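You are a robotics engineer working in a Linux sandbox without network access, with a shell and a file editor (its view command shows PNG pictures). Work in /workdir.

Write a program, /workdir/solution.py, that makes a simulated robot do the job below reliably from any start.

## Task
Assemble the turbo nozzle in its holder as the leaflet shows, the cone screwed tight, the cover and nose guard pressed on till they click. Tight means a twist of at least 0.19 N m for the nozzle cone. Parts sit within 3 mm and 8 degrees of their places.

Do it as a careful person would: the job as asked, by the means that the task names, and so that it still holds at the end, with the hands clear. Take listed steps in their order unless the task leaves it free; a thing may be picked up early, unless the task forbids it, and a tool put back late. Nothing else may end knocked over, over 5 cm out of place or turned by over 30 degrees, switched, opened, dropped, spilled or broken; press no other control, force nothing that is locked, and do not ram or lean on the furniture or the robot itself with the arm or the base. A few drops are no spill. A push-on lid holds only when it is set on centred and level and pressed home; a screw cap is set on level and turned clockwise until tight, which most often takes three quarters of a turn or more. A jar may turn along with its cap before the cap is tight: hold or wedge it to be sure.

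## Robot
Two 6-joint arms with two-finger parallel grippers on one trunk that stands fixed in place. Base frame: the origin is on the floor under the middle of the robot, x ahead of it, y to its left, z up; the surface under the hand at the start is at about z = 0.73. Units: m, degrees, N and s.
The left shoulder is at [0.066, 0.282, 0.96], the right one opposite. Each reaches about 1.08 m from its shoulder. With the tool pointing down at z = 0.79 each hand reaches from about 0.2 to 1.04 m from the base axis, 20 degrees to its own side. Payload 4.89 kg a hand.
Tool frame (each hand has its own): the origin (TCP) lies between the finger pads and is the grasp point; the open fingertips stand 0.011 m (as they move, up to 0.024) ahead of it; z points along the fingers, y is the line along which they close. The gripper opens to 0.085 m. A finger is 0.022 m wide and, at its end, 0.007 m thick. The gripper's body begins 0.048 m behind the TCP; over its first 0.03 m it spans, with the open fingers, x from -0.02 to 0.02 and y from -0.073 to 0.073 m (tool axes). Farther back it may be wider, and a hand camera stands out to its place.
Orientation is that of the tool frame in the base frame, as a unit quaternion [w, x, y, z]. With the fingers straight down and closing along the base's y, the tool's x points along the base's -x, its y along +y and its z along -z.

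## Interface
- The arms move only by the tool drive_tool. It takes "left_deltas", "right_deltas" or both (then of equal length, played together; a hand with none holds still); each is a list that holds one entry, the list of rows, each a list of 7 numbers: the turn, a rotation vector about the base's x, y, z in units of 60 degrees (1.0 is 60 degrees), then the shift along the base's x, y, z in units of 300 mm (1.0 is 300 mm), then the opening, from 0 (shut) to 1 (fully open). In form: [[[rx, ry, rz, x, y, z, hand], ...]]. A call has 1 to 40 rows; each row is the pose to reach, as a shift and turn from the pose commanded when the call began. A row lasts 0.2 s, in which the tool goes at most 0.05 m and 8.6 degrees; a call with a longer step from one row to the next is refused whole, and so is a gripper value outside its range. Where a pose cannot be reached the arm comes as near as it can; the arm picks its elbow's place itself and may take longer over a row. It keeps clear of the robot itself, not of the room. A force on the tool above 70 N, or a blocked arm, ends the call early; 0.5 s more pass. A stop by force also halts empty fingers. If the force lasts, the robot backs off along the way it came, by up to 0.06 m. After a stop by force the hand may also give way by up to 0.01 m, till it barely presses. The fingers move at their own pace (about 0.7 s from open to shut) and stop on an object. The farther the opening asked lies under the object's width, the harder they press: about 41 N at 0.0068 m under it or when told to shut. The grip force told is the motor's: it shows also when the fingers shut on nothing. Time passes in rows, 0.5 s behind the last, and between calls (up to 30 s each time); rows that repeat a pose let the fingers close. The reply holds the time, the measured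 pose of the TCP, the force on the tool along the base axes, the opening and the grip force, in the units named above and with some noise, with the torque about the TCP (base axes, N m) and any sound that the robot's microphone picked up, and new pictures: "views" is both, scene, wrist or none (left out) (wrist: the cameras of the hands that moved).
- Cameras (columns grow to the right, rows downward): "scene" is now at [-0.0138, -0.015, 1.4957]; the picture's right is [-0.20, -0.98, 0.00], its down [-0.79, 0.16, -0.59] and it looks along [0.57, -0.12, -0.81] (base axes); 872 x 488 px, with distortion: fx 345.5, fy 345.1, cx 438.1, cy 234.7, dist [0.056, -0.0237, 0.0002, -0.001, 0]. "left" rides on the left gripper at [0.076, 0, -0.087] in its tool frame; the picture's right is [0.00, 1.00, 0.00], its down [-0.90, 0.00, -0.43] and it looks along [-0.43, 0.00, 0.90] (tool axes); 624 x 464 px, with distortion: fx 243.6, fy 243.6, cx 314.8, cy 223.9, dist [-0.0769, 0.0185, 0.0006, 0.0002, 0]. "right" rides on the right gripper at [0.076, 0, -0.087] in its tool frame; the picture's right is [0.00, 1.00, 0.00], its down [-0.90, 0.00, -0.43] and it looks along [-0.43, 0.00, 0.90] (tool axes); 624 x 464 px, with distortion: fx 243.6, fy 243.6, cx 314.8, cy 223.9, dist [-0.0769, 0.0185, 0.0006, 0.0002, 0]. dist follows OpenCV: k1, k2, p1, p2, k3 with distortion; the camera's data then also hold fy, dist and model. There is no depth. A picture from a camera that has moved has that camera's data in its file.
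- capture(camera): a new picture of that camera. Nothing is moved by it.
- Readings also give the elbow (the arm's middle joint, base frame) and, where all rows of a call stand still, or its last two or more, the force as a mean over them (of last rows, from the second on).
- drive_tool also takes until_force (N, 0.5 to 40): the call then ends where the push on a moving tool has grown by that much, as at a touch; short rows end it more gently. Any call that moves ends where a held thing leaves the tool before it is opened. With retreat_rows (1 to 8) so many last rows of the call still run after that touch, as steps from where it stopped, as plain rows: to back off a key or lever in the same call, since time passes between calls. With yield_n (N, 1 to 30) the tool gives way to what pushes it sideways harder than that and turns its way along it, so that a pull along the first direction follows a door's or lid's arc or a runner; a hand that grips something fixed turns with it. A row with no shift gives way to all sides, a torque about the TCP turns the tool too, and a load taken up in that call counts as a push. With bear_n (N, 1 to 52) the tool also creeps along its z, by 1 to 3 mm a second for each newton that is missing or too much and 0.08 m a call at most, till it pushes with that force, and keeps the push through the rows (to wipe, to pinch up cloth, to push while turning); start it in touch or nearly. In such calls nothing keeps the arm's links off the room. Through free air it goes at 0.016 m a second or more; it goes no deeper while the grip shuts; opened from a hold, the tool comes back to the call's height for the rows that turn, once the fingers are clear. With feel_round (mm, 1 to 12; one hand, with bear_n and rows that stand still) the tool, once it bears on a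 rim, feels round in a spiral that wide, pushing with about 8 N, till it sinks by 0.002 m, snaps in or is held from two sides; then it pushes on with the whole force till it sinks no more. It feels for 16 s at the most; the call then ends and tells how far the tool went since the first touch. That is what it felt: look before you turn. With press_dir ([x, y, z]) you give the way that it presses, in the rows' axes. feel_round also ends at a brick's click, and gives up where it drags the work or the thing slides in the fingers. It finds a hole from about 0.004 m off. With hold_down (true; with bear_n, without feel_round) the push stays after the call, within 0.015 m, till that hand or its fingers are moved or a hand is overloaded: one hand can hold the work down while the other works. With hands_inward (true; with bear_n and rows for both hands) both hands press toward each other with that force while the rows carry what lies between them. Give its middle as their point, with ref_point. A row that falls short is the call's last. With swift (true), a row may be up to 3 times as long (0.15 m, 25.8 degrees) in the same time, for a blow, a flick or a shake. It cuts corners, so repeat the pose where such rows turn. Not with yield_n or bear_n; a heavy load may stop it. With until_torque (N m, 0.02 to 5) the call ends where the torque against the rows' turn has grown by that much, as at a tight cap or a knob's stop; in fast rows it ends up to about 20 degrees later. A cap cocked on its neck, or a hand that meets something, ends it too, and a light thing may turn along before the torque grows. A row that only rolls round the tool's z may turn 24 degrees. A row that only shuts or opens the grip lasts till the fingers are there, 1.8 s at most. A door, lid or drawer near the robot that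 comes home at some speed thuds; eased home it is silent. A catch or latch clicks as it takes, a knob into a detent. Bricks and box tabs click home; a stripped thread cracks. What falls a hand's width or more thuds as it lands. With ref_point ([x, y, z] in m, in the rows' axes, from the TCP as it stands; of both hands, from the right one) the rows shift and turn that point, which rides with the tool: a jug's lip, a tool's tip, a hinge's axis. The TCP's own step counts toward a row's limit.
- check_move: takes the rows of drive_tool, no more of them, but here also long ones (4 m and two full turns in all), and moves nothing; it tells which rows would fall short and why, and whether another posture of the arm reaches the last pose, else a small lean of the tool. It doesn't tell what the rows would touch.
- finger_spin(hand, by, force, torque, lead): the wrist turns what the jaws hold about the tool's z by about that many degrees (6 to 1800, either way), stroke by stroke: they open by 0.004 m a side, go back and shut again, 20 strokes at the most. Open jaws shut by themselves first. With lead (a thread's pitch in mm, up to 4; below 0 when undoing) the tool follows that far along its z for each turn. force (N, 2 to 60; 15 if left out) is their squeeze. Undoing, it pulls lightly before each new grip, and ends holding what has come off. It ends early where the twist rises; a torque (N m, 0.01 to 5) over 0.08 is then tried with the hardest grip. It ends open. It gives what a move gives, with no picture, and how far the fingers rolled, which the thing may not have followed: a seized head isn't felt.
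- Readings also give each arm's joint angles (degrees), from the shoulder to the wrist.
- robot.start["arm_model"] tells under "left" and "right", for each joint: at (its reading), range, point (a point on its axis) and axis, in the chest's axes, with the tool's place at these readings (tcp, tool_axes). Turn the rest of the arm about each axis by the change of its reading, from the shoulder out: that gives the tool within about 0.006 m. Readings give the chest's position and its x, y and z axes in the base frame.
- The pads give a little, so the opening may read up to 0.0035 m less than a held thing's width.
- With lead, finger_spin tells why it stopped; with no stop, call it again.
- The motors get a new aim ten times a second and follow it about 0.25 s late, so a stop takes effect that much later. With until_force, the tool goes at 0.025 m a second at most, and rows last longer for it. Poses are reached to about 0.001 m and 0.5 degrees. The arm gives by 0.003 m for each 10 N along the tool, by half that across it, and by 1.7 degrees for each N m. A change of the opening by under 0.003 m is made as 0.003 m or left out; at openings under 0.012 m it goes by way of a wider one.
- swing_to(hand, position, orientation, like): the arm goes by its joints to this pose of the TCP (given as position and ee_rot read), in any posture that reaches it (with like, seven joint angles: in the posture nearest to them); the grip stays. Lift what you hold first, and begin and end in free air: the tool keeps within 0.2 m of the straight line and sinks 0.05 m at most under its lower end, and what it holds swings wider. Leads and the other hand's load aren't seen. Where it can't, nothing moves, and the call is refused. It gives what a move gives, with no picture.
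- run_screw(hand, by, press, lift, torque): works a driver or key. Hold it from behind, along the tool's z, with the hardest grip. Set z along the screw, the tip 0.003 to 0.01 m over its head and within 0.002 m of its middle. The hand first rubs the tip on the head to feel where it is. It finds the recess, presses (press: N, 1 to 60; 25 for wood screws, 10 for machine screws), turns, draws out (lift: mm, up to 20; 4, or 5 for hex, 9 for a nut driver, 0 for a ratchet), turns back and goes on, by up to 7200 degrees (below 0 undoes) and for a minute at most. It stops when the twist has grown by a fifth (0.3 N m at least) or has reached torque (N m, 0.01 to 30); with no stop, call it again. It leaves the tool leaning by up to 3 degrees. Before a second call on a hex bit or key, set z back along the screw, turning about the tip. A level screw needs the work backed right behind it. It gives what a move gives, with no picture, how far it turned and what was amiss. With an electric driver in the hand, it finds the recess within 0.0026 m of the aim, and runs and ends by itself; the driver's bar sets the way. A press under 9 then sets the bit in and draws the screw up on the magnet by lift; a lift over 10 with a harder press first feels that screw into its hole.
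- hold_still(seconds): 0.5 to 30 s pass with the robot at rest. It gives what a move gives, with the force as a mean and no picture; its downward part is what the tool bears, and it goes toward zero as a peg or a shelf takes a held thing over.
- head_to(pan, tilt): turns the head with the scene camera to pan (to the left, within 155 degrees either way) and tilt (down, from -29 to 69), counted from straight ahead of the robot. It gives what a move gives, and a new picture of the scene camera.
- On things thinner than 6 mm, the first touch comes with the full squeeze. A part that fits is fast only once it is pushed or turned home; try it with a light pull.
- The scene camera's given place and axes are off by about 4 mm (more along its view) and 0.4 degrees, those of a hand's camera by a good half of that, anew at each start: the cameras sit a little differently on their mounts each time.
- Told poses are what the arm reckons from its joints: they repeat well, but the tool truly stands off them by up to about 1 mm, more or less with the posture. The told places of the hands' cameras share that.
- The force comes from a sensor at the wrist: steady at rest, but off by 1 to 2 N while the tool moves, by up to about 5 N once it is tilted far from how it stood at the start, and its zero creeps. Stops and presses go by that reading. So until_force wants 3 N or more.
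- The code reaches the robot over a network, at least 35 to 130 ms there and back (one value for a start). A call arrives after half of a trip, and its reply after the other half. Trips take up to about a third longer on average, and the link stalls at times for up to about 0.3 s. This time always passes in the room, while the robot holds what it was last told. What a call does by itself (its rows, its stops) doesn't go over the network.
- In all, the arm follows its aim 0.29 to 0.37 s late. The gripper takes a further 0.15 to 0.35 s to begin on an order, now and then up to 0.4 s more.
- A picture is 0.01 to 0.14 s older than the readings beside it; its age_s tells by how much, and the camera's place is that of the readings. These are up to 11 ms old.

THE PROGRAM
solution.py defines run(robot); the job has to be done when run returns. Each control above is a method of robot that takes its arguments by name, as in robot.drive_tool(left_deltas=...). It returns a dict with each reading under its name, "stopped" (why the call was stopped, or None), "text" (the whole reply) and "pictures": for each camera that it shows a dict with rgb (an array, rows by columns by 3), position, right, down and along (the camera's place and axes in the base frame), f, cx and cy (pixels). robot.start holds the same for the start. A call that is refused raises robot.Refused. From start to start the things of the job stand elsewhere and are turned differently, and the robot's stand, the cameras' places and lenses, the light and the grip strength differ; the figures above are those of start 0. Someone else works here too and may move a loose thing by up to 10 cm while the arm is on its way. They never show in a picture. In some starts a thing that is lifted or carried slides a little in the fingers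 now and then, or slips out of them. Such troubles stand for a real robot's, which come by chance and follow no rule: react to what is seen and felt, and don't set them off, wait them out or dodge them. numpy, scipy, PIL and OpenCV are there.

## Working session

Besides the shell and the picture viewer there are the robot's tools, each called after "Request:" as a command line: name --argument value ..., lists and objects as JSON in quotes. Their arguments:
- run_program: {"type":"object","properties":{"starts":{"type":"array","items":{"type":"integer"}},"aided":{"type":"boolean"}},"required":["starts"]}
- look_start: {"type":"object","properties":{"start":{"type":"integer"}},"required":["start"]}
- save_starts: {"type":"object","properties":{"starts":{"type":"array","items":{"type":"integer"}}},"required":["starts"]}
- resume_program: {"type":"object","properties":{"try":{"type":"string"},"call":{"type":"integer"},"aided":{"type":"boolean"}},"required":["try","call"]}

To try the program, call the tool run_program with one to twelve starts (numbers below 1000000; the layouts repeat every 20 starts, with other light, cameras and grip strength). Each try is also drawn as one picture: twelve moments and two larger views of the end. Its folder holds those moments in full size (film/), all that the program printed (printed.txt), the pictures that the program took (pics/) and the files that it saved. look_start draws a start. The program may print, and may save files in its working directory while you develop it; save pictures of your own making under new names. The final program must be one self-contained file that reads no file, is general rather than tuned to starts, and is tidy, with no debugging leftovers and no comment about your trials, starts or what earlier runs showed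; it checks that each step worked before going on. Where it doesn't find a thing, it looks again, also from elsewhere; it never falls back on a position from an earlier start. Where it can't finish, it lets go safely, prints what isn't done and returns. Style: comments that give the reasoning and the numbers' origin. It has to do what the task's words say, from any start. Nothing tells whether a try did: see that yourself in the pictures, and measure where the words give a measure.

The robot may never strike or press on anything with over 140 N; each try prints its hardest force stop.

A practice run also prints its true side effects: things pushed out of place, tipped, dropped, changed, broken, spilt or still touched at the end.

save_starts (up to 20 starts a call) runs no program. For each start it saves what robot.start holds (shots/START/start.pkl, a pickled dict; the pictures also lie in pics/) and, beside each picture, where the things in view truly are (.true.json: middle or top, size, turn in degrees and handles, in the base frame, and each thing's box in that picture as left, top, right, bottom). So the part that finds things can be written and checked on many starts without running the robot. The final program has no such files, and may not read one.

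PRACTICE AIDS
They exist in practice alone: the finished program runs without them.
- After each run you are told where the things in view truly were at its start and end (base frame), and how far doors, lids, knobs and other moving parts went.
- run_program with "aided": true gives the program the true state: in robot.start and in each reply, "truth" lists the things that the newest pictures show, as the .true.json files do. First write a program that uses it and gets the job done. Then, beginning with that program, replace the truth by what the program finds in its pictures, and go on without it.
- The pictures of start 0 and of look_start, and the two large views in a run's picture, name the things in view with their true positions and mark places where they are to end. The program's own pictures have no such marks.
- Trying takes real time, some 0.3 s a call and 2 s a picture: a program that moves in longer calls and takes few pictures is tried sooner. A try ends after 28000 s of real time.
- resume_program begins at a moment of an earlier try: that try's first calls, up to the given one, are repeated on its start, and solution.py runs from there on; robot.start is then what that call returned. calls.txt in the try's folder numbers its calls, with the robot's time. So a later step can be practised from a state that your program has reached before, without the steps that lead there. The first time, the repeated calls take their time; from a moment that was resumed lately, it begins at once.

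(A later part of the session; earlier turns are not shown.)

```bash
cd /workdir && cat src/c_sight.py
```

```text
# ---------------------------------------------------------------- seeing

def blur(image, sigma):
    return cv2.GaussianBlur(image, (0, 0), sigma)


def camera_axes(picture):
    return Rotation.from_matrix(np.c_[picture["right"], picture["down"], picture["along"]]).as_matrix()


class View:
    """A picture with the place of its camera, and the maps of colour and of edges drawn from it."""

    def __init__(self, picture, eye, axes, free_rows=None):
        self.lens, self.eye, self.axes = picture, np.array(eye, float), axes
        rgb = picture["rgb"].astype(np.float32)
        self.free_rows = free_rows or len(rgb)
        self.floor = 0.0  # what lies lower than this is taken to be hidden
        # Brightness, red against green, and yellow against blue: an edge may show in any of them.
        opponents = np.array([[0.33, 0.5, 0.4], [0.34, -0.5, 0.4], [0.33, 0.0, -0.8]], np.float32)
        self.shades = blur(rgb @ opponents, 0.6)

        # In logarithms, a shadow or a dim camera changes neither a hue nor a contrast.
        logs = np.log(blur(rgb, 0.7) + 10)
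        slope = [cv2.Sobel(logs @ opponents, cv2.CV_32F, dx, 1 - dx, scale=1 / 8) for dx in (1, 0)]
        doubled = ((slope[0] + 1j * slope[1]) ** 2).sum(2)  # doubling the angle drops an edge's sign
        doubled /= abs(doubled) + 0.02 ** 2  # 2 % a pixel is about the limit of the bench's own mottling
        self.grain = blur(np.dstack([doubled.real, doubled.imag]), 0.8)

        # Most of any picture is the grey bench, so its median gives the colour cast.
        red, blue = (c - np.median(c) for c in (logs[..., 0] - logs[..., 1], logs[..., 2] - logs[..., 1]))
        grey = cv2.cvtColor(np.ascontiguousarray(picture["rgb"]), cv2.COLOR_RGB2GRAY)
        light = np.log((blur(grey.astype(np.float32), 0.7) + 10) / (cv2.medianBlur(grey, 91) + 10.0))
        plain = 1 - ramp(np.hypot(red, blue), 0.2, 0.35)
        # Each ramp ends at about the palest that the part was measured to look.
        self.colours = {
            "blue": ramp(blue - red, 0.25, 0.5),
            "green": ramp(-np.maximum(red, blue), 0.08, 0.22),
            "red": ramp(red + blue, 0.4, 0.7),
            "yellow": ramp(-blue, 0.4, 0.8),
            "white": plain * ramp(light, 0.08, 0.3),
            "black": plain * ramp(-light, 0.4, 0.9),
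            "steel": plain * ramp(blur(abs(doubled), 1.5), 0.25, 0.55),  # it has the bench's colour, but is busy
        }
        self.paper = logs[..., 2]  # in the blue channel, yellow tape is not bright

    def nudged(self, error):
        """The same picture, its camera shifted (m) and turned (rad) in its own axes."""
        view = copy.copy(self)
        view.eye = self.eye + self.axes @ error[:3]
        view.axes = self.axes @ Rotation.from_rotvec(error[3:]).as_matrix()
        return view

    def project(self, points):
        """The pixel columns and rows of points."""
        local = (points - self.eye) @ self.axes
        depth = np.maximum(local[..., 2], MM)
        x, y, lens = local[..., 0] / depth, local[..., 1] / depth, self.lens
        k1, k2, p1, p2, k3 = lens["dist"]
        r2 = np.minimum(x * x + y * y, 3.5)  # beyond the picture's corners the polynomial folds back
        gain = 1 + r2 * (k1 + r2 * (k2 + r2 * k3))
        return np.stack([lens["f"] * (x * gain + 2 * p1 * x * y + p2 * (r2 + 2 * x * x)) + lens["cx"],
                         lens["fy"] * (y * gain + p1 * (r2 + 2 * y * y) + 2 * p2 * x * y) + lens["cy"]], -1)

    def covers(self, points):
        """Which points lie within the picture, clear of its border and of the fingers."""
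        column, row = np.moveaxis(self.project(points), -1, 0)
        return (column > 8) & (column < self.grain.shape[1] - 8) & (row > 8) & (row < self.free_rows)

    def pixel(self, point):
        """The length that one pixel covers at a point."""
        return np.linalg.norm(point - self.eye) / self.lens["f"]

    @staticmethod
    def read(image, pixels, how=cv2.INTER_LINEAR):
        if not pixels.size:
            return np.zeros(pixels.shape[:-1] + image.shape[2:])
        return cv2.remap(image.astype(np.float32, copy=False), pixels.astype(np.float32), None, how)

    def outline(self, solid, pose):
        """The edges that a solid should show: points in space, their pixels, and the normals there."""
        points, tangents = solid.edges(pose, self.eye, 2 * self.pixel(pose.foot))
        points, tangents = points[points[:, 2] > self.floor], tangents[points[:, 2] > self.floor]
        pixels = self.project(points)
        along = unit(self.project(points + 0.1 * MM * tangents) - pixels)
        return points, pixels, np.c_[-along[:, 1], along[:, 0]]

    def likeness(self, solid, pose, shifts=np.zeros((1, 3))):
        """From 0 to 1, for each small shift of a pose: how much the picture looks like the solid there."""
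        middle = solid.middle(pose)
        slide = (self.project(middle + shifts) - self.project(middle))[:, None]
        _, pixels, normals = self.outline(solid, pose)
        if len(pixels) < 8:
            return np.zeros(len(shifts))
        doubled = np.c_[normals[:, 0] ** 2 - normals[:, 1] ** 2, 2 * normals.prod(1)].astype(np.float32)
        aligned = np.einsum("spk,pk->sp", self.read(self.grain, pixels + slide), doubled)
        # The outline must be there on all four sides; a line or a corner of something else is on one or two.
        sides = np.maximum(unit(pixels - pixels.mean(0) + 1e-6) @ circle(4)[:, :2].T, 0) ** 2
        edges = np.maximum(aligned @ (sides / (sides.sum(0) + 1e-6)), 0).prod(1) ** 0.25
        paint, area = 0.0, 1e-12
        for colour, points, size in solid.patches(pose, self.eye):
            size = size * (points[:, 2] > self.floor)
            paint = paint + self.read(self.colours[colour], self.project(points) + slide) @ size
            area += size.sum()
        # And its colour must end at the outline.
        outward = circle(16)[:, :2]
        around = pixels[(pixels @ outward.T).argmax(0)] + 5 * outward
        spill = self.read(self.colours[solid.paint[0][0]], around + slide).mean(1)
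        return edges * np.sqrt(paint / area) * (1 - 0.5 * spill)

    def blank(self, points):
        """Takes what is already known out of the colour maps, so that it passes for nothing else."""
        hull = cv2.convexHull(self.project(points).astype(np.int32))
        for image in self.colours.values():
            cv2.fillPoly(image, [hull], 0)
            cv2.polylines(image, [hull], True, 0, 5)

    def nearest_edges(self, solid, pose, reach):
        """Points of a solid's outline, the edge pixel within reach of each, its normal and its weight."""
        points, pixels, normals = self.outline(solid, pose)
        offsets = np.arange(-reach - 1, reach + 1.01, 0.25)
        strips = self.read(self.shades, pixels[:, None] + normals[:, None] * offsets[:, None], cv2.INTER_CUBIC)
        steep = np.linalg.norm(strips[:, 4:] - strips[:, :-4], axis=2)
        left, here, right, offsets = steep[:, :-2], steep[:, 1:-1], steep[:, 2:], offsets[3:-3]
        merit = np.sqrt(here) * ((here >= left) & (here > right)) * np.exp(-0.5 * (offsets / reach) ** 2)
        best = np.arange(len(points)), merit.argmax(1)
        vertex = 0.5 * (left - right)[best] / np.minimum((left - 2 * here + right)[best], -1e-6)
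        found = pixels + normals * (offsets[best[1]] + 0.25 * np.clip(vertex, -1, 1))[:, None]
        return points, found, normals, np.minimum(here[best] / 15, 1) * (merit[best] > 0)


def likeness_in(views, solid, pose):
    return np.mean([view.likeness(solid, pose) for view in views])


def match(solid, views, spot, reach, rise=0.0):
    """The likeness, over all views, and the pose of the best way in which a solid could rest near a spot.
    With a rise, it may be propped up by something: at any tilt, and up to so high over the spot."""
    if rise:
        attitudes = [(tilt, towards) for tilt in range(0, 181, 20)
                     for towards in np.linspace(0, 360, 1 + int(17 * np.sin(np.radians(tilt))), endpoint=False)]
        rounds = (2.4, 0), (1.6, 7), (0.7, 3)
    else:
        step = 10 if solid.height > 0.03 else 18  # a longer thing needs finer steps for its ends to fit
        attitudes = [(tilt, towards) for tilt in solid.rests for towards in range(0, 360, step if tilt % 180 else 360)]
        rounds = (1.6, 0), (0.7, 0)
    poses = [solid.resting(spot + UP * rise / 2, *attitude) for attitude in attitudes]
    spans = np.array([reach, reach, rise / 2])
    # Each round, of so many pixels and degrees a step, draws the six best anew in the perspective of where they are.
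    for step, wobble in rounds:
        if wobble:
            poses += [pose.moved(0, turn(pose.axes @ axis, wobble), solid.middle(pose)) for pose in poses for axis in circle(6)]
        step *= min(view.pixel(spot) for view in views)
        shifts = np.stack(np.meshgrid(*(np.arange(-n, n + 1) * step for n in spans // step)), -1).reshape(-1, 3)
        scores = np.array([np.mean([view.likeness(solid, pose, shifts) for view in views], 0) for pose in poses])
        poses = [poses[i].moved(shifts[scores[i].argmax()]) for i in np.argsort(-scores.max(1))[:6]]
        spans = np.minimum(spans, 2 * step)
    return scores.max(), poses[0]


def search(solid, views, level, plausible):
    """What the views show that may be this solid, resting at the given level: (merit, pose), the best first.
    plausible weighs places from 0 to 1."""
    cell = 3 * MM
    grid = np.stack(np.meshgrid(np.arange(0.15, 1.1, cell), np.arange(-0.65, 0.65, cell), [level]), -1)[:, :, 0]
    raised = grid + UP * min(1.4 * solid.radius, solid.height)
    covered = np.array([view.covers(raised) for view in views])
    colour = np.array([view.read(view.colours[solid.paint[0][0]], view.project(raised)) for view in views])
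    colour = (plausible(grid) * (colour * covered).sum(0) / (covered.sum(0) + 0.3)).astype(np.float32)
    size = 0.6 * solid.radius / cell
    blobs = blur(colour, size) - 0.7 * blur(colour, 2.5 * size)
    peaks = np.argwhere((blobs == cv2.dilate(blobs, np.ones((9, 9)))) & (blobs > max(0.02, 0.15 * blobs.max())))
    found = []
    for row, column in sorted(peaks, key=lambda peak: -blobs[tuple(peak)])[:20]:
        seeing = [view for view, covers in zip(views, covered) if covers[row, column]]
        if seeing:
            score, pose = match(solid, seeing[:3], grid[row, column], max(solid.height / 2, solid.radius) + 3 * MM)
            found.append((score * plausible(solid.middle(pose)), pose))
    return sorted(found, key=lambda each: -each[0])


def refine(solid, pose, views, play, axes=np.eye(3), mount=False):
    """Fits a pose to the edges in the views. play: how far it may well shift (mm) and turn (degrees) along and
    about the given axes. With mount, the camera's error on the hand is fitted too. Gives pose and that error."""
    # The task gives the error of a hand camera as about 2 mm and 0.25 degrees.
    scale = np.r_[play, np.array([2, 2, 2, 0.3, 0.3, 0.3]) * mount] * np.tile(np.repeat([MM, np.pi / 180], 3), 2)
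    free, pivot = np.flatnonzero(scale), solid.middle(pose)

    def unpack(x):
        full = np.zeros(12)
        full[free] = x * scale[free]
        return axes @ full[:3], Rotation.from_rotvec(axes @ full[3:6]).as_matrix(), full[6:]

    def misfit(x):
        shift, rotation, nudge = unpack(x)
        gaps = [x]
        for view, (points, found, normals, weight) in zip(views, edges):
            drawn = view.nudged(nudge).project((points - pivot) @ rotation.T + pivot + shift)
            gap = ((drawn - found) * normals).sum(1)
            # Stray edges count less; and as neighbours err alike, a whole outline is worth some 40 points.
            gaps.append(gap / (1 + (4 * gap / reach) ** 2) ** 0.25 * weight * np.sqrt(40 / max(len(gap), 1)) / 0.5)
        return np.concatenate(gaps)

    x = np.zeros(len(free))
    # A camera that is yet to be calibrated is some pixels off, in another direction in each view.
    heads = np.array([match(solid, [view], pose.foot, 0.015)[1].foot - pose.foot if mount else np.zeros(3)
                      for view in views])
    for reach in (5, 4, 3, 2, 1.5):  # pixels: a wide search draws the outline in, a narrow one keeps off its neighbours
        shift, rotation, nudge = unpack(x)
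        edges = []
        for view, start in zip(views, shift + heads):
            points, *rest = view.nudged(nudge).nearest_edges(solid, pose.moved(start, rotation, pivot), reach)
            edges.append(((points - pivot - start) @ rotation + pivot, *rest))
        x, heads = least_squares(misfit, x).x, 0 * heads
    shift, rotation, nudge = unpack(x)
    return pose.moved(shift, rotation, pivot), nudge


def locate(part, views, spot, reach, rise=0.0, expected=UP):
    """Like match, but exact, and with a second thought about which end is which.
    Where the ends look alike, the axis is taken to point the expected way."""
    rough = match(part, views, spot, reach, rise)[1]
    found = []
    for pose in (rough, part.reversed(rough)):
        if rise or round(pose.tilt) in part.rests:
            play = [2, 2, 2, 4, 4, 4] if rise else [3, 3, 1, 0, 0, 6 * (0 < round(pose.tilt) < 180)]
            pose = refine(part, pose, views, play)[0]
            found.append((likeness_in(views, part, pose), pose))
    # Upright, the insert fits its upturned outline almost as well; upturned, that fits better by 0.1.
    likeness, pose = max(found, key=lambda each: each[0] - 0.05 * each[1].tilt / 180)
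    return likeness, part.reversed(pose) if part.ends_alike and pose.axis @ expected < 0 else pose
```

```bash
cd /workdir && cat src/d_hand.py
```

```text
# ---------------------------------------------------------------- the hands

# The hand camera's place and axes in the tool frame, as the task gives them.
MOUNT_PLACE = np.array([0.0755, 0.0, -0.0875])
MOUNT_AXES = Rotation.from_euler("xyz", [-25.44, 0, 90], degrees=True).as_matrix()
FINGER_ROW = 240  # from this row down, a hand's picture may show its own fingers
FULL_OPEN = 0.085
PAD = 0.011  # half a finger's width
SLIDE = 0.025  # how far a carried part may come to hang lower than it was taken; twice the most that was measured


def fingertip(opening):
    """How far the fingertips stand ahead of the TCP: the linkage draws them back as it opens."""
    return np.interp(opening, [0.025, 0.051, 0.07, FULL_OPEN], [0.024, 0.0209, 0.0165, 0.0108])


class Stance:
    """A pose of the tool. At yaw 0 and pitch 0 the fingers point down and the camera is on the robot's side.
    A positive pitch swings the fingers toward the camera's side, which puts the camera on top."""

    def __init__(self, point, yaw, pitch=0.0):
        self.point, self.yaw, self.pitch = np.array(point, float), yaw, pitch
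        self.axes = turn(UP, yaw) @ turn([0, 1, 0], pitch) @ np.diag([-1.0, 1.0, -1.0])

    def shifted(self, by):
        return Stance(self.point + by, self.yaw, self.pitch)

    def backed(self, by):
        return self.shifted(-by * self.axes[:, 2])

    def at_height(self, z):
        return self.shifted(UP * (z - self.point[2]))

    def turned(self, by):
        return Stance(self.point, self.yaw + by, self.pitch)

    def differs(self, other):
        return np.linalg.norm(other.point - self.point) > MM or abs(other.yaw - self.yaw) + abs(other.pitch - self.pitch) > 1

    def toward(self, other, share):
        return Stance(self.point + share * (other.point - self.point), self.yaw + share * (other.yaw - self.yaw),
                      self.pitch + share * (other.pitch - self.pitch))

    def carries(self, held):
        """The pose in the base frame of what has the given pose in the tool frame."""
        return held.moved(self.point, self.axes)

    def holds(self, pose):
        """The pose in the tool frame of what has the given pose in the base frame."""
        return pose.moved(-self.point, self.axes.T, self.point)


class Hand:
    def __init__(self, robot, side):
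        self.robot, self.side = robot, side
        self.inward = 1 if side == "right" else -1
        self.shoulder = np.add(robot.start["arm_model"][side]["point"][0], robot.start["chest position"])
        self.read(robot.start)
        self.aim = Stance(self.point, wrap(bearing(self.axes[:, 1]) - 90))  # the pose last commanded
        self.asked = min(self.opening, FULL_OPEN)
        self.mount_error = np.zeros(6)
        self.nozzle = None  # where the nozzle's axis meets the bench, as this arm reckons it
        self.part = self.held = None  # the part in the fingers, and its pose in the tool frame
        self.width = 0.0  # how wide that part is between the pads when it is not squeezed

    def read(self, reply):
        self.reply = reply
        self.point, self.force, self.torque, rotation, self.opening, self.squeeze = (
            np.array(reply[f"{self.side}_{name}"])
            for name in ("position", "force", "torque", "ee_rot", "opening", "grasp_force"))
        self.axes = Rotation.from_quat(np.roll(rotation, -1)).as_matrix()

    def stance(self, yaw=None):
        """The measured stance; its yaw is counted on from the commanded one, or the one given."""
        yaw = self.aim.yaw if yaw is None else yaw
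        return Stance(self.point, yaw + wrap(bearing(self.axes[:, 1]) - 90 - yaw),
                      np.degrees(np.arctan2(self.axes[2, 0], -self.axes[2, 2])))

    def heard(self):
        return " ".join(line for line in self.reply["text"].splitlines() if "heard" in line)

    def view(self):
        """The picture that came with the last move."""
        picture = self.reply["pictures"][self.side]
        axes = camera_axes(picture)
        eye = self.point + axes @ MOUNT_AXES.T @ MOUNT_PLACE
        return View(picture, eye, axes, FINGER_ROW).nudged(self.mount_error)

    def move(self, goal=None, opening=None, step=0.045, degrees=8.0, look=False, settle=2, **stops):
        """Goes straight to a stance, in rows of the given size. Tells whether a touch or a twist ended the move."""
        start, goal = self.aim, goal or self.aim
        if opening is not None:
            self.asked = float(np.clip(opening, 0.0, FULL_OPEN))
        rows = max(np.linalg.norm(goal.point - start.point) / step,
                   np.hypot(goal.yaw - start.yaw, goal.pitch - start.pitch) / degrees)
        # Free moves begin and end softly, which takes half as many rows again; feeling moves keep their pace.
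        shares = np.linspace(0, 1, int(rows * (1 if stops else 1.6)) + 2)[1:]
        shares = shares if stops else 0.5 - 0.5 * np.cos(np.pi * shares)
        path = [start.toward(goal, share) for share in shares] + [goal] * (0 if stops else settle)
        for first in range(0, len(path), 40):
            if self.drive(path[first:first + 40], look and (stops or first + 40 >= len(path)), stops):
                return True
        return False

    def drive(self, path, look, stops):
        start, goal = self.aim, path[-1]
        rows = [[*Rotation.from_matrix(each.axes @ start.axes.T).as_rotvec(degrees=True) / 60,
                 *(each.point - start.point) / 0.3, self.asked / FULL_OPEN] for each in path]
        deltas = {f"{self.side}_deltas": [np.array(rows).tolist()]}
        self.read(self.robot.drive_tool(views="wrist" if look else "none", **deltas, **stops))
        stopped = self.reply["stopped"]
        if "out of reach" in self.reply["text"]:
            stopped, stops = "out of reach", {}
        if stopped or "bear_n" in stops:
            # The robot itself changed the commanded pose; go on from where the tool is.
            self.aim = self.stance((start.yaw + goal.yaw) / 2)
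        elif np.linalg.norm(self.force) < 2.5 and len(path) > 4 and not stops:
            # In free air the tool scatters about the commanded pose, so the readings keep the reckoning of it true.
            self.aim = goal.shifted(0.3 * (self.point - goal.point))
        else:
            self.aim = goal
        if self.part and (self.squeeze < 5 or "left the tool" in (stopped or "")):
            raise Mishap("it slipped out of the fingers")
        if stopped and not stops:
            raise Mishap(f"the {self.side} arm was stopped: {stopped}")
        return bool(stopped)

    def feel(self, goal, force):
        """Goes slowly toward a stance. Tells whether something stopped the hand short of it."""
        for _ in range(2):  # the sensor's error may end a move too, but a real touch does so twice
            self.move(goal, step=3 * MM, until_force=force)
            if np.linalg.norm(self.point - goal.point) < 1.7 * MM:
                return False
        return True

    def shut_on(self, part, pose, width):
        """Shuts the fingers on a part that is so wide between them, and makes sure that they hold it."""
        held, least, self.width = self.stance().holds(pose), min(width, part.squashed), width
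        self.move(opening=least - 0.009, settle=0)  # the jaws give their whole force from 0.0068 m under a width
        note('shut', part.name, self.opening, self.squeeze, self.force)  # DBG
        if self.squeeze < 10 or not least - 0.005 < self.opening < width + 0.004:
            raise Mishap("the fingers did not get hold of it")
        # The jaws centre it between them; across them it stays where it was seen.
        self.part, self.held = part, held.moved(-part.middle(held) * [0, 1, 0])

    def let_go(self, opening):
        self.part = self.held = None
        self.move(opening=opening, settle=0)

    def load(self):
        """The pose of the held part."""
        return self.stance().carries(self.held)

    def wrist(self, stance):
        """The three housings of the wrist, or None if the stance is out of reach. Lengths from arm_model:
        0.242 m from the TCP to the wrist, 0.1 m between its axes, 0.134 m aside, 0.817 m of arm."""
        last = stance.point - 0.242 * stance.axes[:, 2]
        out = last - self.shoulder
        azimuth = bearing(out) - self.inward * np.degrees(np.arcsin(min(1.0, 0.134 / np.hypot(*out[:2]))))
        aside = heading(azimuth + 90)
        ahead = unit(np.cross(stance.axes[:, 2], aside))
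        middle = last - 0.1 * ahead
        first = middle - 0.134 * self.inward * aside
        roll = max(abs(stance.yaw - azimuth), angle(ahead, -stance.axes[:, 0]))  # its joint ends at 175 degrees
        if 0.25 < np.linalg.norm(first - self.shoulder) < 0.805 and roll < 165:
            return np.array([first, middle, last])
        return None

    def in_reach(self, stance):
        """The stance, drawn toward the shoulder as far as it takes to be in reach."""
        way = unit((self.shoulder - stance.point) * [1, 1, 0])
        pulls = (pull for pull in np.arange(0, 0.25, 0.01) if self.wrist(stance.shifted((pull - 0.005) * way)) is not None)
        return stance.shifted(next(pulls, 0) * way)

    def bubbles(self, stance, opening):
        """Spheres (x, y, z, radius) that enclose the hand and the wrist, or None if the stance is out of reach.
        Those under 0.014 m are the fingers. Sizes from the task and from pictures of the hand."""
        wrist = self.wrist(stance)
        if wrist is None:
            return None
        half, tip = opening / 2 / MM, fingertip(opening) / MM
        side = np.array([(x, half + 3.5, tip - 4, 4.5) for x in (-7, 0, 7)]
                        + [(-6, half + 4, tip - 13, 6), (6, half + 4, tip - 13, 6), (0, half + 7, tip - 26, 12),
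                           (0, half + 17, -22, 16), (0, 52, -58, 21), (0, 20, -62, 22), (76, 10, -94, 20)])
        rest = [(-40, 0, -95, 20), (45, 0, -105, 18), (0, 0, -112, 40), (0, 0, -155, 42), (0, 0, -195, 45)]
        local = np.vstack([np.hstack([side, side * [1, -1, 1, 1]]).reshape(-1, 4), rest]) * MM
        hand = np.c_[stance.point + local[:, :3] @ stance.axes.T, local[:, 3]]
        return np.vstack([hand, np.c_[wrist, np.full(3, 0.06)]])
```

```bash
cd /workdir && cat src/e_bench.py
```

```text
# ---------------------------------------------------------------- the workplace

class Bench:
    """What is known to stand where, and how to get a hand past it."""

    MARGIN = 12 * MM  # kept to everything on the way: the errors of a far look, and the arm cutting corners

    def __init__(self, view, nozzle):
        self.nozzle = nozzle  # where the nozzle's axis meets the bench
        self.yaw, self.leaflet = self.find_leaflet(view, nozzle)
        self.back, self.left = heading(self.yaw), heading(self.yaw + 90)
        self.loose = {}  # part: the pose in which it was last seen
        self.fitted = []

    @staticmethod
    def find_leaflet(view, nozzle):
        """The bearing and distance of the leaflet's foot: the nearest long, straight step from bench to paper."""
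        depths, yaws = np.arange(0.04, 0.35, 3 * MM), np.arange(-70, 71)
        across = np.arange(-0.17, 0.17, 5 * MM)
        rises = []
        for yaw in yaws:
            points = nozzle + heading(yaw) * depths[:, None, None] + heading(yaw + 90) * across[:, None]
            strip = cv2.blur(view.read(view.paper, view.project(points)), (1, 3))
            rises.append(np.median(np.roll(strip, -2, 0) - np.roll(strip, 2, 0), axis=1)[2:-2])
        rises = np.array(rises, np.float32)
        lines = np.argwhere((rises == cv2.dilate(rises, np.ones((31, 9)))) & (rises >= 0.6 * rises.max()))
        yaw, depth = lines[lines[:, 1].argmin()]
        return float(yaws[yaw]), depths[2 + depth] - 8 * MM  # the paper's white begins a little above its foot

    def spot(self, back, left):
        return self.nozzle + back * self.back + left * self.left

    def plausible(self, spots):
        """How well a loose part of this job may lie at spots: before the leaflet, and the nearer the better."""
        distance = apart(spots, self.nozzle)
        return ((spots - self.nozzle) @ self.back < self.leaflet) * (distance > 0.024) * (1 - ramp(distance, 0.27, 0.45))

    def add(self, part):
        self.fitted.append(part)
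        self.loose.pop(part, None)

    def stack(self):
        """Points on the nozzle as far as it is built."""
        return np.vstack([part.cloud(Pose(self.nozzle + part.home * UP)) for part in [BODY] + self.fitted])

    def clutter(self, but=None, floor=0.0):
        """The points of everything on the bench that stand higher than the floor, but for one part."""
        # The holder, measured in the pictures: a plate of 100 by 70 mm, two bolt heads, and a boss of 60 mm.
        plate = [self.spot(back, left) + 4 * MM * UP
                 for back in np.linspace(-0.035, 0.035, 19) for left in np.linspace(-0.05, 0.05, 26)]
        points = [plate, self.stack()]
        points += [self.spot(0, left) + 0.005 * circle(8) + 0.009 * UP for left in (-0.042, 0.042)]
        points += [self.nozzle + r * circle(40) + z * UP for r, z in ((0.03, 0.01), (0.03, 0.016), (0.024, 0.016))]
        points += [part.cloud(pose) for part, pose in self.loose.items() if part is not but]
        points = np.vstack(points)
        return cKDTree(points[points[:, 2] > floor])

    def room(self, hand, stance, opening, clutter, load=None, landing=False):
        """The least gap between the hand, with its load, and anything else; -1 where the stance is out of reach.
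        When landing, fingers and load may touch the bench top, and the rest may come near it, as it is well known."""
        bubbles = hand.bubbles(stance, opening)
        if bubbles is None:
            return -1.0
        if load is not None:
            load = stance.point + load @ stance.axes.T
            load = load if landing else np.vstack([load, load - (SLIDE - self.MARGIN) * UP])
            bubbles = np.vstack([bubbles, np.c_[load, np.zeros(len(load))]])
        centres, radii = bubbles[:, :3], bubbles[:, 3]
        back, left, up = ((centres - self.nozzle) @ np.c_[self.back, self.left, UP]).T
        # The leaflet leans back by 27 degrees, and the wall stands at least 0.19 m behind its foot.
        paper = np.minimum((self.leaflet - back) * 0.89 + up * 0.45, self.leaflet + 0.19 - back)
        # Farther to the side than this job's parts lie, the things of other jobs stand, up to 0.08 m tall.
        ground = np.where(radii < 0.014, up, up - 0.08 * ramp(abs(left), 0.25, 0.37))
        if landing:
            ground = np.where(radii < 0.014, np.inf, ground + 6 * MM)
        return (np.minimum(np.minimum(paper, ground), clutter.query(centres)[0]) - radii).min()

    def route(self, hand, goal, opening):
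        """Stances that lead to the goal: up, across with the fingers down, and down, no higher than needs be."""
        clutter = self.clutter(but=hand.part)
        load = hand.part.cloud(hand.held) if hand.part else None
        best = 0.0, None
        for level in min(hand.aim.point[2], goal.point[2]) + np.arange(0, 0.3, 0.01):
            first, last = (each.at_height(max(level, each.point[2])) for each in (hand.aim, goal))
            way = [*map(hand.in_reach, (first, Stance(first.point, first.yaw), Stance(last.point, last.yaw), last))]
            room = self.MARGIN
            for a, b in zip(way, way[1:]):
                count = 2 + int(np.linalg.norm(b.point - a.point) / 0.015 + np.hypot(b.yaw - a.yaw, b.pitch - a.pitch) / 10)
                for share in np.linspace(0, 1, count):
                    if room > best[0]:
                        room = min(room, self.room(hand, a.toward(b, share), opening, clutter, load))
            if room > best[0]:
                best = room, way + [goal]
            if room >= self.MARGIN:
                break
        if best[1] is None:
            raise Mishap(f"there is no clear way for the {hand.side} hand")
        return best[1]

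    def travel(self, hand, goal, opening=None, look=False):
        """Takes a hand to a stance. The fingers go to the new opening once they are up."""
        width = hand.opening if opening is None else max(opening, hand.opening)
        # A part that slips out of a slow hand stays where it falls; out of a fast one, it rolls off the bench.
        step = 0.015 if hand.part else 0.045
        *way, goal = self.route(hand, goal, width)
        for i, stance in enumerate(way):
            if hand.aim.differs(stance) and stance.differs(goal):
                hand.move(stance, opening if i else None, step, settle=0)
        hand.move(goal, opening, step, look=look)

    def perch(self, hand, stance, opening):
        """The stance, raised as far as it takes to be clear of everything; None where it is out of reach."""
        clutter = self.clutter()
        for rise in np.arange(0, 0.15, 0.01):
            if self.room(hand, stance.shifted(rise * UP), opening, clutter) >= self.MARGIN:
                return stance.shifted(rise * UP)
        return None
```

```bash
cd /workdir && sed -n 1,270p src/f_job.py
```

```text
# ---------------------------------------------------------------- the job

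PITCHES = -45, 62  # beyond these, the camera or the housing opposite it comes too near the bench
SLANTS = 0, -20, 20, -40, -45, -34, 57, 62, 51, 45  # pitches to take a part at for turning it, the handiest first
GAPE = 0.012  # how much wider than a part the fingers come down: six times the error of a close look
# How far above its seat a part rests till it is fastened: four turns of a 1.5 mm thread, or the bead of a snap.
TRAVEL = {"drop": 0.0, "screw": 6 * MM, "snap": 1.2 * MM}
SEATED = 2.5 * MM  # the task allows 3 mm, and the nearest rim on which a part could stand is 4 mm up
# Overviews as (back, left, height, yaw) from the nozzle. The first round sees the whole place from two sides;
# the others look from elsewhere and lower, behind the nozzle and out to the bench's edges.
OVERVIEWS = [[(0.04, 0, 0.27, 0), (-0.15, 0, 0.27, 0), (-0.04, 0.12, 0.27, 90), (-0.04, -0.12, 0.27, -90)],
             [(0.05, 0.13, 0.19, 40), (0.05, -0.13, 0.19, -40), (-0.12, -0.15, 0.19, -110), (-0.12, 0.15, 0.19, 110),
              (-0.22, 0, 0.19, 0)],
             [(0, 0.28, 0.25, 0), (-0.22, 0.2, 0.25, 0), (-0.22, -0.15, 0.25, 0), (0.04, 0, 0.17, 130),
              (0.04, 0, 0.17, -130)]]


def from_above(part, pose, yaw):
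    """The stance in which the fingers hold an upright part for fitting it."""
    return Stance(pose.at(part.height - part.bite), yaw).backed(fingertip(part.width))


def righting(held):
    """The pitch of the hand at which a held part is upright."""
    return np.degrees(np.arctan2(held.axis[0], -held.axis[2]))


def pad_offset(part, held, before, after):
    """The shift of the TCP from a part's waist, in tool axes, for turning it between two pitches of the hand.
    The pads are 22 mm wide, so beside a small part a corner of them meets the bench. They must clear it when they
    take the part and have half of its widest stretch between them; then they let it go from as low as they can."""
    tips = np.stack(np.meshgrid(np.arange(-15, 15, 0.5), [0], np.arange(-12, 12, 0.5)), -1).reshape(-1, 3) * MM
    widest = part.section[part.section[:, 0] == part.radius, 1]
    line = held.at(np.linspace(widest.min(), widest.max(), 30))
    share = ((abs(line[:, 0] - tips[:, :1]) < PAD) & (line[:, 2] < tips[:, 2:])).mean(1)
    corner = []
    for pitch in (before, after):
        stance = Stance(np.zeros(3), 0, pitch)
        corner.append(tips @ stance.axes[2] - PAD * abs(stance.axes[2, 0]) - part.lowest(stance.carries(held)) - MM)
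    cost = (corner[0] < 0) + np.maximum(0.5 - share, 0) + np.maximum(-corner[1], 0)
    cost += 0.05 * np.linalg.norm(tips - [0, 0, PAD], axis=1)
    return tips[cost.argmin()] - [0, 0, fingertip(2 * part.radius)]


class Job:
    def __init__(self, robot):
        self.robot = robot
        self.hands = [Hand(robot, side) for side in ("left", "right")]
        self.hand = None  # the one at work; the other is parked
        self.bench = None
        self.leads = {}  # part: poses in which it may be, the likeliest first

    # ------------------------------------------------------------ getting ready

    def park(self, hand):
        """Beside the work and above the leaflet, where the arm hides nothing from the head."""
        goal = Stance([0.38, -0.55 * hand.inward, BENCH + 0.32], 0)
        if hand is self.hand and self.bench:
            self.bench.travel(hand, goal)
        else:
            hand.move(hand.aim.at_height(goal.point[2]), settle=0)
            hand.move(goal, settle=0)

    def use(self, hand):
        if self.hand not in (None, hand):
            self.park(self.hand)
        self.hand = hand

    def use_nearest(self, spot):
        """Changes hands only where the one at work would have to stretch."""
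        self.use(min(self.hands, key=lambda hand: max(apart(hand.shoulder, spot), 0.8) + 0.01 * (hand is not self.hand)))

    def find_holder(self):
        """The head finds brass on a dark plate; a hand then makes sure of it, from above the leaflet's top."""
        for hand in self.hands:
            self.park(hand)
        for pan in (0, 35, -35):
            picture = self.robot.head_to(pan=pan, tilt=48)["pictures"]["scene"]
            scene = View(picture, picture["position"], camera_axes(picture))
            leads = []
            for merit, pose in search(BODY, [scene], BENCH + BODY.home, lambda spots: apart(spots, 0) < 0.9):
                plate = scene.project(pose.foot - 0.018 * UP + 0.03 * circle(24))
                leads.append((merit * scene.read(scene.colours["black"], plate[None]).mean(), pose))
            note('holder leads', [(round(m, 2), p.foot) for m, p in sorted(leads, key=lambda lead: -lead[0])[:3]])  # DBG
            for _, pose in sorted(leads, key=lambda lead: -lead[0])[:3]:
                self.use_nearest(pose.foot)
                stance = Stance(pose.foot - 0.08 * unit(pose.foot - self.hand.shoulder), 0).at_height(BENCH + 0.31)
                if self.hand.wrist(stance) is None:
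                    continue
                self.hand.move(stance, 0.06, look=True)
                likeness, near = match(BODY, [self.hand.view()], pose.foot, 0.025)
                note('holder', likeness, near.foot)  # DBG
                if likeness > BODY.sure:
                    self.bench = Bench(scene, pose.foot - BODY.home * UP)
                    self.bench.nozzle = near.foot - BODY.home * UP
                    return
        raise Mishap("the holder with the inlet body was not found")

    def calibrate(self, hand):
        """Looks at the body from several sides, which tells both where it is and how the camera sits on the hand.
        Tells whether that worked."""
        self.use(hand)
        bench, views = self.bench, []
        body = Pose(bench.nozzle + BODY.home * UP)
        # Two views have it off the picture's middle, which shows the camera's roll; all have it clear of the fingers.
        for yaw, pitch, x, y in ((0, 0, 0, 0), (-90, 0, 0, 0), (-90, 28, 0, 0), (-50, 0, 0.035, 0.05),
                                 (50, 0, 0.035, -0.05), (90, 28, 0, 0), (90, 0, 0, 0), (30, -20, 0, 0)):
            stance = Stance(body.at(BODY.height), bench.yaw / 2 + yaw, pitch)
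            views += self.look_from([stance.shifted(-stance.axes @ [x, y, 0.042])], 0.06)
        if len(views) < 4:
            return False
        body, error = refine(BODY, body, views, [8, 8, 0.7, 0, 0, 0], mount=True)
        likeness = [view.nudged(error).likeness(BODY, body)[0] for view in views]
        note('calibrated', hand.side, len(views), np.array(likeness), (body.foot - BODY.home * UP) * 1e3, error[:3] * 1e3, np.degrees(error[3:]))  # DBG
        if min(likeness) < BODY.sure:
            return False
        hand.mount_error = error
        hand.nozzle = bench.nozzle = body.foot - BODY.home * UP
        return True

    def get_ready(self):
        self.find_holder()
        # The nearer hand comes last, as it then goes on with the work.
        farthest_first = sorted(self.hands, key=lambda hand: -apart(hand.shoulder, self.bench.nozzle))
        self.hands = [hand for hand in farthest_first if self.calibrate(hand) or self.calibrate(hand)]
        if not self.hands:
            raise Mishap("the inlet body could not be measured")
        self.use_nearest(self.bench.nozzle)

    # ------------------------------------------------------------ finding parts

    def look_from(self, stances, opening):
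        """A list of the view from the first of the stances that the hand can get to, or an empty one."""
        for stance in stances:
            perch = self.bench.perch(self.hand, stance, opening)
            if perch:
                self.bench.travel(self.hand, perch, opening, look=True)
                return [self.hand.view()]
        return []

    def look_at(self, part, pose):
        """Two close views, about at right angles, of a part that may have this pose; fewer if it is out of reach."""
        self.use_nearest(pose.foot)
        middle, ahead = part.middle(pose), self.bench.yaw / 2
        standoff = part.cloud(pose)[:, 2].max() - middle[2] + 0.04
        side, outward = 90 if self.hand.aim.yaw > ahead else -90, bearing(middle - self.hand.shoulder)
        # The last of each is for far places: pointing outward adds some 0.09 m to the reach.
        choices = ([(ahead + side, 0), (ahead - side, 0), (outward + side / 2, -25)],
                   [(ahead, 0), (ahead + 30, 0), (ahead - 30, 0), (outward - side / 2, -25)])
        return [view for ways in choices
                for view in self.look_from((Stance(middle, *way).backed(standoff) for way in ways), 2 * part.radius + 0.02)]

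    def survey(self, overviews):
        """Looks over the bench and notes where each loose part may be."""
        bench, hand, views = self.bench, self.hand, []
        for back, left, height, yaw in overviews:
            stance = Stance(bench.spot(back, left) + height * UP, bench.yaw + yaw)
            views += self.look_from([hand.in_reach(stance)], 0.06)
        for view in views:
            view.blank(bench.stack())
        # The gaudy ones first: once known, they can't be taken for the grey ones.
        order = ["red", "yellow", "blue", "green", "black", "white", "steel"]
        for part in sorted(PARTS[len(bench.fitted):], key=lambda part: order.index(part.paint[0][0])):
            found = search(part, views, hand.nozzle[2], bench.plausible)
            self.leads[part] = [pose for merit, pose in found if merit > max(0.4 * part.sure, 0.5 * found[0][0])][:3]
            note('survey', part.name, [(round(m, 2), (part.middle(p)[:2] * 1e3).round(), round(p.tilt)) for m, p in found[:2]], truth(hand, part))  # DBG
            if self.leads[part]:
                bench.loose[part] = self.leads[part][0]
            if found and found[0][0] > part.sure:
                for view in views:
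                    view.blank(part.cloud(found[0][1]))

    def look_closely(self, part, guess):
        """The exact pose of a part; None if it is not there."""
        views = self.look_at(part, guess)
        if len(views) < 2:
            return None
        spot = np.r_[part.middle(guess)[:2], self.hand.nozzle[2]]
        likeness, pose = locate(part, views, spot, 0.015, expected=guess.axis)
        note('seen', part.name, round(likeness, 2), part.middle(pose) * 1e3, 'tilt', round(pose.tilt), round(bearing(pose.axis)), 'dz', round((part.lowest(pose) - spot[2]) * 1e3, 1), truth(self.hand, part))  # DBG
        pose = pose.moved(UP * (spot[2] - part.lowest(pose)))
        if likeness < 2 * part.sure and self.bench.clutter(but=part).query(part.cloud(pose))[0].min() < 0.01:
            # It is next to something and fits none too well: it may lean on that, or lie on the holder.
            propped = locate(part, views, spot, 0.015, 0.018, guess.axis)
            note('propped', round(propped[0], 2), part.middle(propped[1]) * 1e3, 'tilt', round(propped[1].tilt), round(bearing(propped[1].axis)))  # DBG
            if propped[0] > 1.25 * max(likeness, part.sure):
                return propped[1]
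        return pose if likeness > part.sure else None

    def find(self, part):
        for overviews in OVERVIEWS + [None]:
            while self.leads.get(part):
                pose = self.look_closely(part, self.leads[part].pop(0))
                if pose:
                    self.bench.loose[part] = pose
                    return pose
            if overviews:
                self.survey(overviews)
        raise Mishap("it is nowhere to be seen")

    # ------------------------------------------------------------ handling

    def roomiest(self, options, clutter, load=None):
        """Of (stance, width between the fingers, ...) in the order of preference, the first with room enough to come
        down, else the roomiest. None if all overlap something by more than the spheres stand off the real hand."""
        best = -1.5 * MM, None
        for option in options:
            stance, width = option[:2]
            room = min(self.bench.room(self.hand, stance.shifted(rise * UP), width + GAPE, clutter, load, landing=True)
                       for rise in (0, 0.02, 0.05))
            if room >= self.bench.MARGIN:
                return option
            best = max(best, (room, option), key=lambda each: each[0])
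        return best[1]

    def roomiest_grip(self, part, pose, options):
        return self.roomiest(options, self.bench.clutter(but=part, floor=part.lowest(pose)))

    def grip_to_fit(self, part, pose):
        """The grip from above in which an upright part goes onto the nozzle: (stance, width), or None."""
        yaws = self.bench.yaw / 2 + np.array(sorted(range(-90, 91, 15), key=abs))
        return self.roomiest_grip(part, pose, [(from_above(part, pose, yaw), part.width) for yaw in yaws])

    def grip_to_turn(self, part, pose, tilt):
        """A grip across a part's axis from which the wrist can bring it to a tilt: (stance, width, the pitch that
        does it), or None."""
        yaws = bearing(pose.axis) + np.arange(-360, 361, 180) if 4 < pose.tilt < 176 else np.arange(-180, 181, 30)
        options = []
        for pitch, yaw, lean in itertools.product(SLANTS, sorted(yaws, key=abs), {tilt, -tilt}):
            stance = Stance(pose.at(part.waist), yaw, pitch)
            held = stance.holds(pose)
            after = wrap(righting(held) + lean)
            if PITCHES[0] - 1 < after < PITCHES[1] + 1:
                options.append((stance.shifted(stance.axes @ pad_offset(part, held, pitch, after)), 2 * part.radius, after))
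        return self.roomiest_grip(part, pose, options)

    def grip_to_shift(self, part, pose):
        """Any grip in reach that keeps off what the part lies against: (stance, width, pitch), or None."""
        tips, along = part.middle(pose), bearing(pose.axis)
        tips[2] = max(part.lowest(pose) + 1.5 * MM, tips[2] - PAD)
        ways = [(yaw, 2 * part.radius) for yaw in along + np.arange(-180, 180, 180 if 4 < pose.tilt < 176 else 15)]
        if 75 < pose.tilt < 105:
            ways += [(along + yaw, part.height) for yaw in (-90, 90)]
        # As deep as there is room for, while 3 mm of the axis are between the pads. A pitched pad's corner is 3.5 mm lower.
        rises = np.arange(0, max(4 * MM, max(pose.foot[2], pose.at(part.height)[2]) - tips[2] - 3 * MM), 3.5 * MM)
        return self.roomiest_grip(part, pose, [
            (Stance(tips + aside * MM * heading(yaw) + rise * UP, wrap(yaw), pitch).backed(fingertip(width)), width, pitch)
            for pitch in (0, -20, 20) for rise in rises[bool(pitch):5] for aside in (0, 5, -5) for yaw, width in ways])

    def take(self, part, pose, grip):
        """Lowers the open fingers round a part and shuts them."""
        if grip is None:
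            raise Mishap("the fingers have no room beside it")
        (stance, width), hand = grip[:2], self.hand
        above = self.bench.perch(hand, stance, width + GAPE)
        if above is None:
            raise Mishap("the hand can't get over it")
        self.bench.travel(hand, above, width + GAPE)
        if hand.feel(stance, 6):
            raise Mishap("the fingers met something on the way down")
        hand.move(stance)
        hand.shut_on(part, pose, width)

    def release(self):
        hand = self.hand
        self.bench.loose[hand.part] = hand.load()
        hand.let_go(hand.width + GAPE)

    def placing(self, spot, yaw, pitch):
```

```bash
cd /workdir && sed -n 270,520p src/f_job.py
```

```text
    def placing(self, spot, yaw, pitch):
        """The stance in which the held part rests on a spot."""
        stance, part = Stance(np.zeros(3), yaw, pitch), self.hand.part
        pose = stance.carries(self.hand.held)
        return stance.shifted(spot - np.r_[part.middle(pose)[:2], part.lowest(pose)])

    def free_spots(self, part):
        """Spots in front of the holder, away from the bench's edges and from the other parts, the best first."""
        spots = np.array([self.bench.spot(back, left) for back in (-0.11, -0.15, -0.19)
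                          for left in (0, 0.05, -0.05, 0.1, -0.1)])
        spots[:, 2] = self.hand.nozzle[2]
        gaps = self.bench.clutter(but=part).query(spots + 0.01 * UP)[0]
        return spots[np.argsort(-np.minimum(gaps, 0.06), kind="stable")][:8]

    def set_down(self, pitch, wanted=lambda pose: True):
        """Puts the held part on a free spot, with the hand at this pitch, in a pose that is wanted if there is one."""
        bench, hand, part = self.bench, self.hand, self.hand.part
        yaws = sorted(np.arange(-150, 151, 30), key=lambda yaw: abs(yaw - hand.aim.yaw))
        options = [(self.placing(spot, yaw, pitch), hand.width) for spot in self.free_spots(part) for yaw in yaws]
        around = bench.clutter(but=part), part.cloud(hand.held)
        option = (self.roomiest((each for each in options if wanted(each[0].carries(hand.held))), *around)
                  or self.roomiest(options, *around))
        if option is None:
            raise Mishap("there is no room to put it down")
        stance = option[0]
        bench.travel(hand, stance.shifted(SLIDE * UP))
        hand.feel(stance.shifted(-6 * MM * UP), 3)
        note('touch', stance.point * 1e3, round(stance.yaw), round(pitch), (hand.point[2] - stance.point[2]) * 1e3, hand.force)  # DBG
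        self.release()
        self.leads[part] = [bench.loose[part]]

    def stand_up(self, part, pose):
        """One step toward standing free: from upside down to lying, or from lying to standing. Where the slanted
        hand has no room for that, the part is first moved to where it has."""
        tilt = part.rests[1] if pose.tilt > 107 else 0  # the wrist turns it by 107 degrees at the most
        grip = self.grip_to_turn(part, pose, tilt)
        note('turning', grip and (round(grip[0].yaw), grip[0].pitch, round(grip[2])))  # DBG
        if grip:
            self.take(part, pose, grip)
            self.set_down(grip[2])
        else:
            grip = self.grip_to_shift(part, pose)
            self.take(part, pose, grip)
            self.set_down(grip[2], lambda after: self.grip_to_turn(part, after, tilt))

    def pick_up(self, part):
        """Ends with the part upright in the fingers."""
        for _ in range(6):
            pose = self.find(part)
            grip = pose.tilt < 4 and self.grip_to_fit(part, pose)
            if grip:
                return self.take(part, pose, grip)
            self.stand_up(part, pose)
        raise Mishap("it would not stand up")

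    # ------------------------------------------------------------ fitting

    def gap(self):
        """How far the held part is above its seat."""
        hand = self.hand
        return hand.load().foot[2] - hand.nozzle[2] - hand.part.home

    def allow_for_sliding(self):
        """Looks how far the held part has slid down between the pads since it was taken.
        Where the shade between the fingers hides that, it is left to the touch."""
        hand, part = self.hand, self.hand.part
        poses = [hand.load().moved(-slide * UP) for slide in np.arange(0, min(part.bite, SLIDE), 0.5 * MM)]
        view = hand.view()
        likeness = [view.likeness(part, pose)[0] for pose in poses]
        note('slid', part.name, 0.5 * np.argmax(likeness), round(max(likeness), 2), round(likeness[0], 2), hand.opening, truth(hand, part))  # DBG
        if max(likeness) > part.sure:
            hand.held = hand.stance().holds(poses[np.argmax(likeness)])

    def lower_onto_nozzle(self, yaw):
        """Lowers the held part till it bears. Where it stands on a rim instead of going down, it is lifted off and
        tried a little to each side."""
        hand, part = self.hand, self.hand.part
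        self.bench.travel(hand, self.placing(hand.nozzle + (part.entry + SLIDE) * UP, yaw, righting(hand.held)), look=True)
        self.allow_for_sliding()
        for aside in np.vstack([np.zeros(3), 0.9 * MM * circle(4), 1.8 * MM * circle(8)]):
            goal = self.placing(hand.nozzle + aside + (part.home - 3 * MM) * UP, yaw, righting(hand.held))
            hand.move(goal.at_height(hand.aim.point[2]))
            hand.feel(goal, 4)
            note('bears', round(self.gap() * 1e3, 1), aside * 1e3, (hand.point - goal.point)[:2] * 1e3, hand.force)  # DBG
            if self.gap() < TRAVEL[part.fixing] + SEATED:
                return
            hand.move(hand.aim.shifted(3 * MM * UP))
        raise Mishap("it does not go down onto its place")

    def wound_back(self):
        """The yaw from which the wrist has room for a clockwise stroke of 240 degrees over the nozzle."""
        return bearing(self.hand.nozzle - self.hand.shoulder) + 120

    def screw_tight(self):
        """Turns the held cone clockwise in strokes of the wrist, pressing lightly, till the twist is there."""
        hand, part = self.hand, self.hand.part
        for _ in range(12):  # six strokes take it down its thread
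            start = Stance(np.r_[hand.nozzle[:2], hand.point[2]], self.wound_back())
            # It runs with 0.05 N m. The last turn is slower, as a stop takes effect late.
            stopped = hand.move(start.turned(-240), degrees=8 if self.gap() > 1.6 * MM else 4, bear_n=4, until_torque=0.2)
            note('stroke', round(self.gap() * 1e3, 1), round(hand.aim.yaw), hand.force, hand.torque, hand.opening)  # DBG
            # After a stop the hand springs back, and the body has some play in its holder; so the twist that counts is
            # read at rest. 0.28 N m is well over the 0.19 asked, and the thread bears 0.45.
            for _ in range(15 * stopped):
                hand.move(hand.aim.turned(-2))
                note('  more', round(hand.aim.yaw), hand.torque)  # DBG
                if hand.torque[2] > 0.28:
                    if self.gap() > SEATED:
                        raise Mishap("it jams before it is down")
                    return
            cone = Pose(np.r_[hand.nozzle[:2], hand.load().foot[2]])
            hand.move(hand.aim.shifted(1.2 * MM * UP), settle=0)  # the arm gives that much under the 4 N
            self.release()
            hand.aim = hand.stance()
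            hand.move(from_above(part, cone, start.yaw), settle=1)
            hand.shut_on(part, cone, part.width)
        raise Mishap("it does not come tight")

    def press_home(self):
        """Presses in steps of 1.5 mm, some 3 N each, till the part clicks; that takes about 20 N."""
        hand = self.hand
        start, rest = hand.aim, hand.force[2]
        while "snap" not in hand.heard() and hand.force[2] < 35 and start.point[2] - hand.aim.point[2] < 0.025:
            hand.move(hand.aim.shifted(-1.5 * MM * UP), settle=1)
            note('  press', round(self.gap() * 1e3, 1), hand.force, hand.heard())  # DBG
        clicked = "snap" in hand.heard()
        hand.move(start.at_height(hand.point[2]))
        if not clicked:
            # It may have been home already, and then it holds against a light pull.
            hand.move(hand.aim.shifted(2.5 * MM * UP))
            note('  pull', round(self.gap() * 1e3, 1), hand.force, hand.heard())  # DBG
            if hand.force[2] > rest - 3:
                raise Mishap("it does not click")

    def sits(self, part, views):
        """The pose in which the views show a part upright on the nozzle, at its seat or a little above; else None."""
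        if not views:
            raise Mishap("the hand can't get to see the nozzle")
        pose = Pose(self.hand.nozzle + part.home * UP)
        for view in views:
            view.floor = self.hand.nozzle[2] + (BODY.home + BODY.height) * (part.fixing == "drop")
        pose = max((pose.moved(rise * MM * UP) for rise in range(-2, 10)), key=lambda each: likeness_in(views, part, each))
        pose = refine(part, pose, views, [0.5, 0.5, 1, 0, 0, 0])[0]
        likeness = likeness_in(views, part, pose)
        note('sits', part.name, round(likeness, 2), (pose.foot - self.hand.nozzle - part.home * UP) * 1e3, truth(self.hand, part))  # DBG
        return pose if likeness > part.sure and self.is_down(part, pose) else None

    def is_down(self, part, pose):
        return pose.foot[2] - self.hand.nozzle[2] - part.home < TRAVEL[part.fixing] + SEATED

    def fasten(self, part):
        """Finishes with the held part, which rests in its place."""
        try:
            if part.fixing == "screw":
                self.screw_tight()
            elif part.fixing == "snap":
                self.press_home()
        finally:
            if self.hand.part:
                self.release()  # even after a mishap: half fastened, it must not be pulled at
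        if part.fixing == "drop" and not self.sits(part, self.look_at(part, self.bench.loose[part])):
            raise Mishap("it does not sit in its place")
        self.bench.add(part)

    def fit(self, part):
        self.pick_up(part)
        self.lower_onto_nozzle(self.wound_back() if part.fixing == "screw" else self.hand.aim.yaw)
        self.fasten(part)

    # ------------------------------------------------------------ when things go wrong

    def free_hand(self):
        """Puts down what the hand still holds, and raises it over anything that may have fallen."""
        hand = self.hand
        hand.read(self.robot.hold_still(seconds=2))
        hand.aim = hand.stance()
        if hand.part and hand.squeeze > 10:
            try:
                self.set_down(np.clip(righting(hand.held), *PITCHES))
            except Mishap:
                if hand.squeeze > 10:
                    hand.feel(hand.aim.at_height(BENCH), 4)
        hand.let_go(max(hand.opening, hand.width + GAPE))
        hand.move(hand.in_reach(hand.aim.at_height(max(hand.aim.point[2], BENCH + 0.2))))

    def review(self):
        """Looks at the nozzle and deals with what it finds: the part in work may have come to rest on it,
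        or have knocked others off."""
        bench, part = self.bench, PARTS[len(self.bench.fitted)]
        self.leads = {}
        bench.loose[part] = Pose(bench.nozzle + part.entry * UP)  # the highest that it can be
        views = self.look_at(part, bench.loose[part])
        del bench.loose[part]
        while True:
            pose = self.sits(part, views)
            if pose and part.fixing == "drop":
                return bench.add(part)
            if pose:
                bench.loose[part] = pose
                self.take(part, pose, (from_above(part, pose, self.hand.aim.yaw), part.width))
                return self.fasten(part)
            likeness, pose = locate(part, views, self.hand.nozzle + part.home * UP, 0.012, part.entry - part.home + 0.004)
            note('askew', part.name, round(likeness, 2), part.middle(pose) * 1e3, round(pose.tilt), round(bearing(pose.axis)), truth(self.hand, part))  # DBG
            if likeness > part.sure + 0.07:  # with so many poses to choose from, something always fits a little
                bench.loose[part] = pose
                self.stand_up(part, pose)
                raise Mishap("it lay askew on the nozzle")
            if not bench.fitted or bench.fitted[-1].fixing != "drop" or self.sits(bench.fitted[-1], views):
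                return None
            part = bench.fitted.pop()

    def assemble(self):
        bench, mishaps, in_order = self.bench, collections.Counter(), True
        while len(bench.fitted) < len(PARTS):
            part = PARTS[len(bench.fitted)]
            try:
                if in_order:
                    self.fit(part)
                else:
                    self.free_hand()
                    self.review()
                in_order = True
            except (Mishap, self.robot.Refused) as mishap:
                trouble, in_order = f"{part.name}: {mishap}", False
                note('MISHAP', trouble)  # DBG
                mishaps[trouble] += 1
                if mishaps[trouble] > 4 or sum(mishaps.values()) > 25:
                    raise Mishap(trouble) from mishap
                print(f"{trouble}; trying again.")

    def withdraw(self):
        if self.hand:
            self.free_hand()
            self.park(self.hand)


def run(robot):
    job = Job(robot)
    for steps in ([job.get_ready, job.assemble], [job.withdraw]):
        try:
            for step in steps:
                step()
        except (Mishap, robot.Refused) as mishap:
            print(f"Stopped: {mishap}.")
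    missing = [part.name for part in PARTS[len(job.bench.fitted) if job.bench else 0:]]
    print("Not fitted: " + ", ".join(missing) + "." if missing else "The nozzle is assembled.")
```

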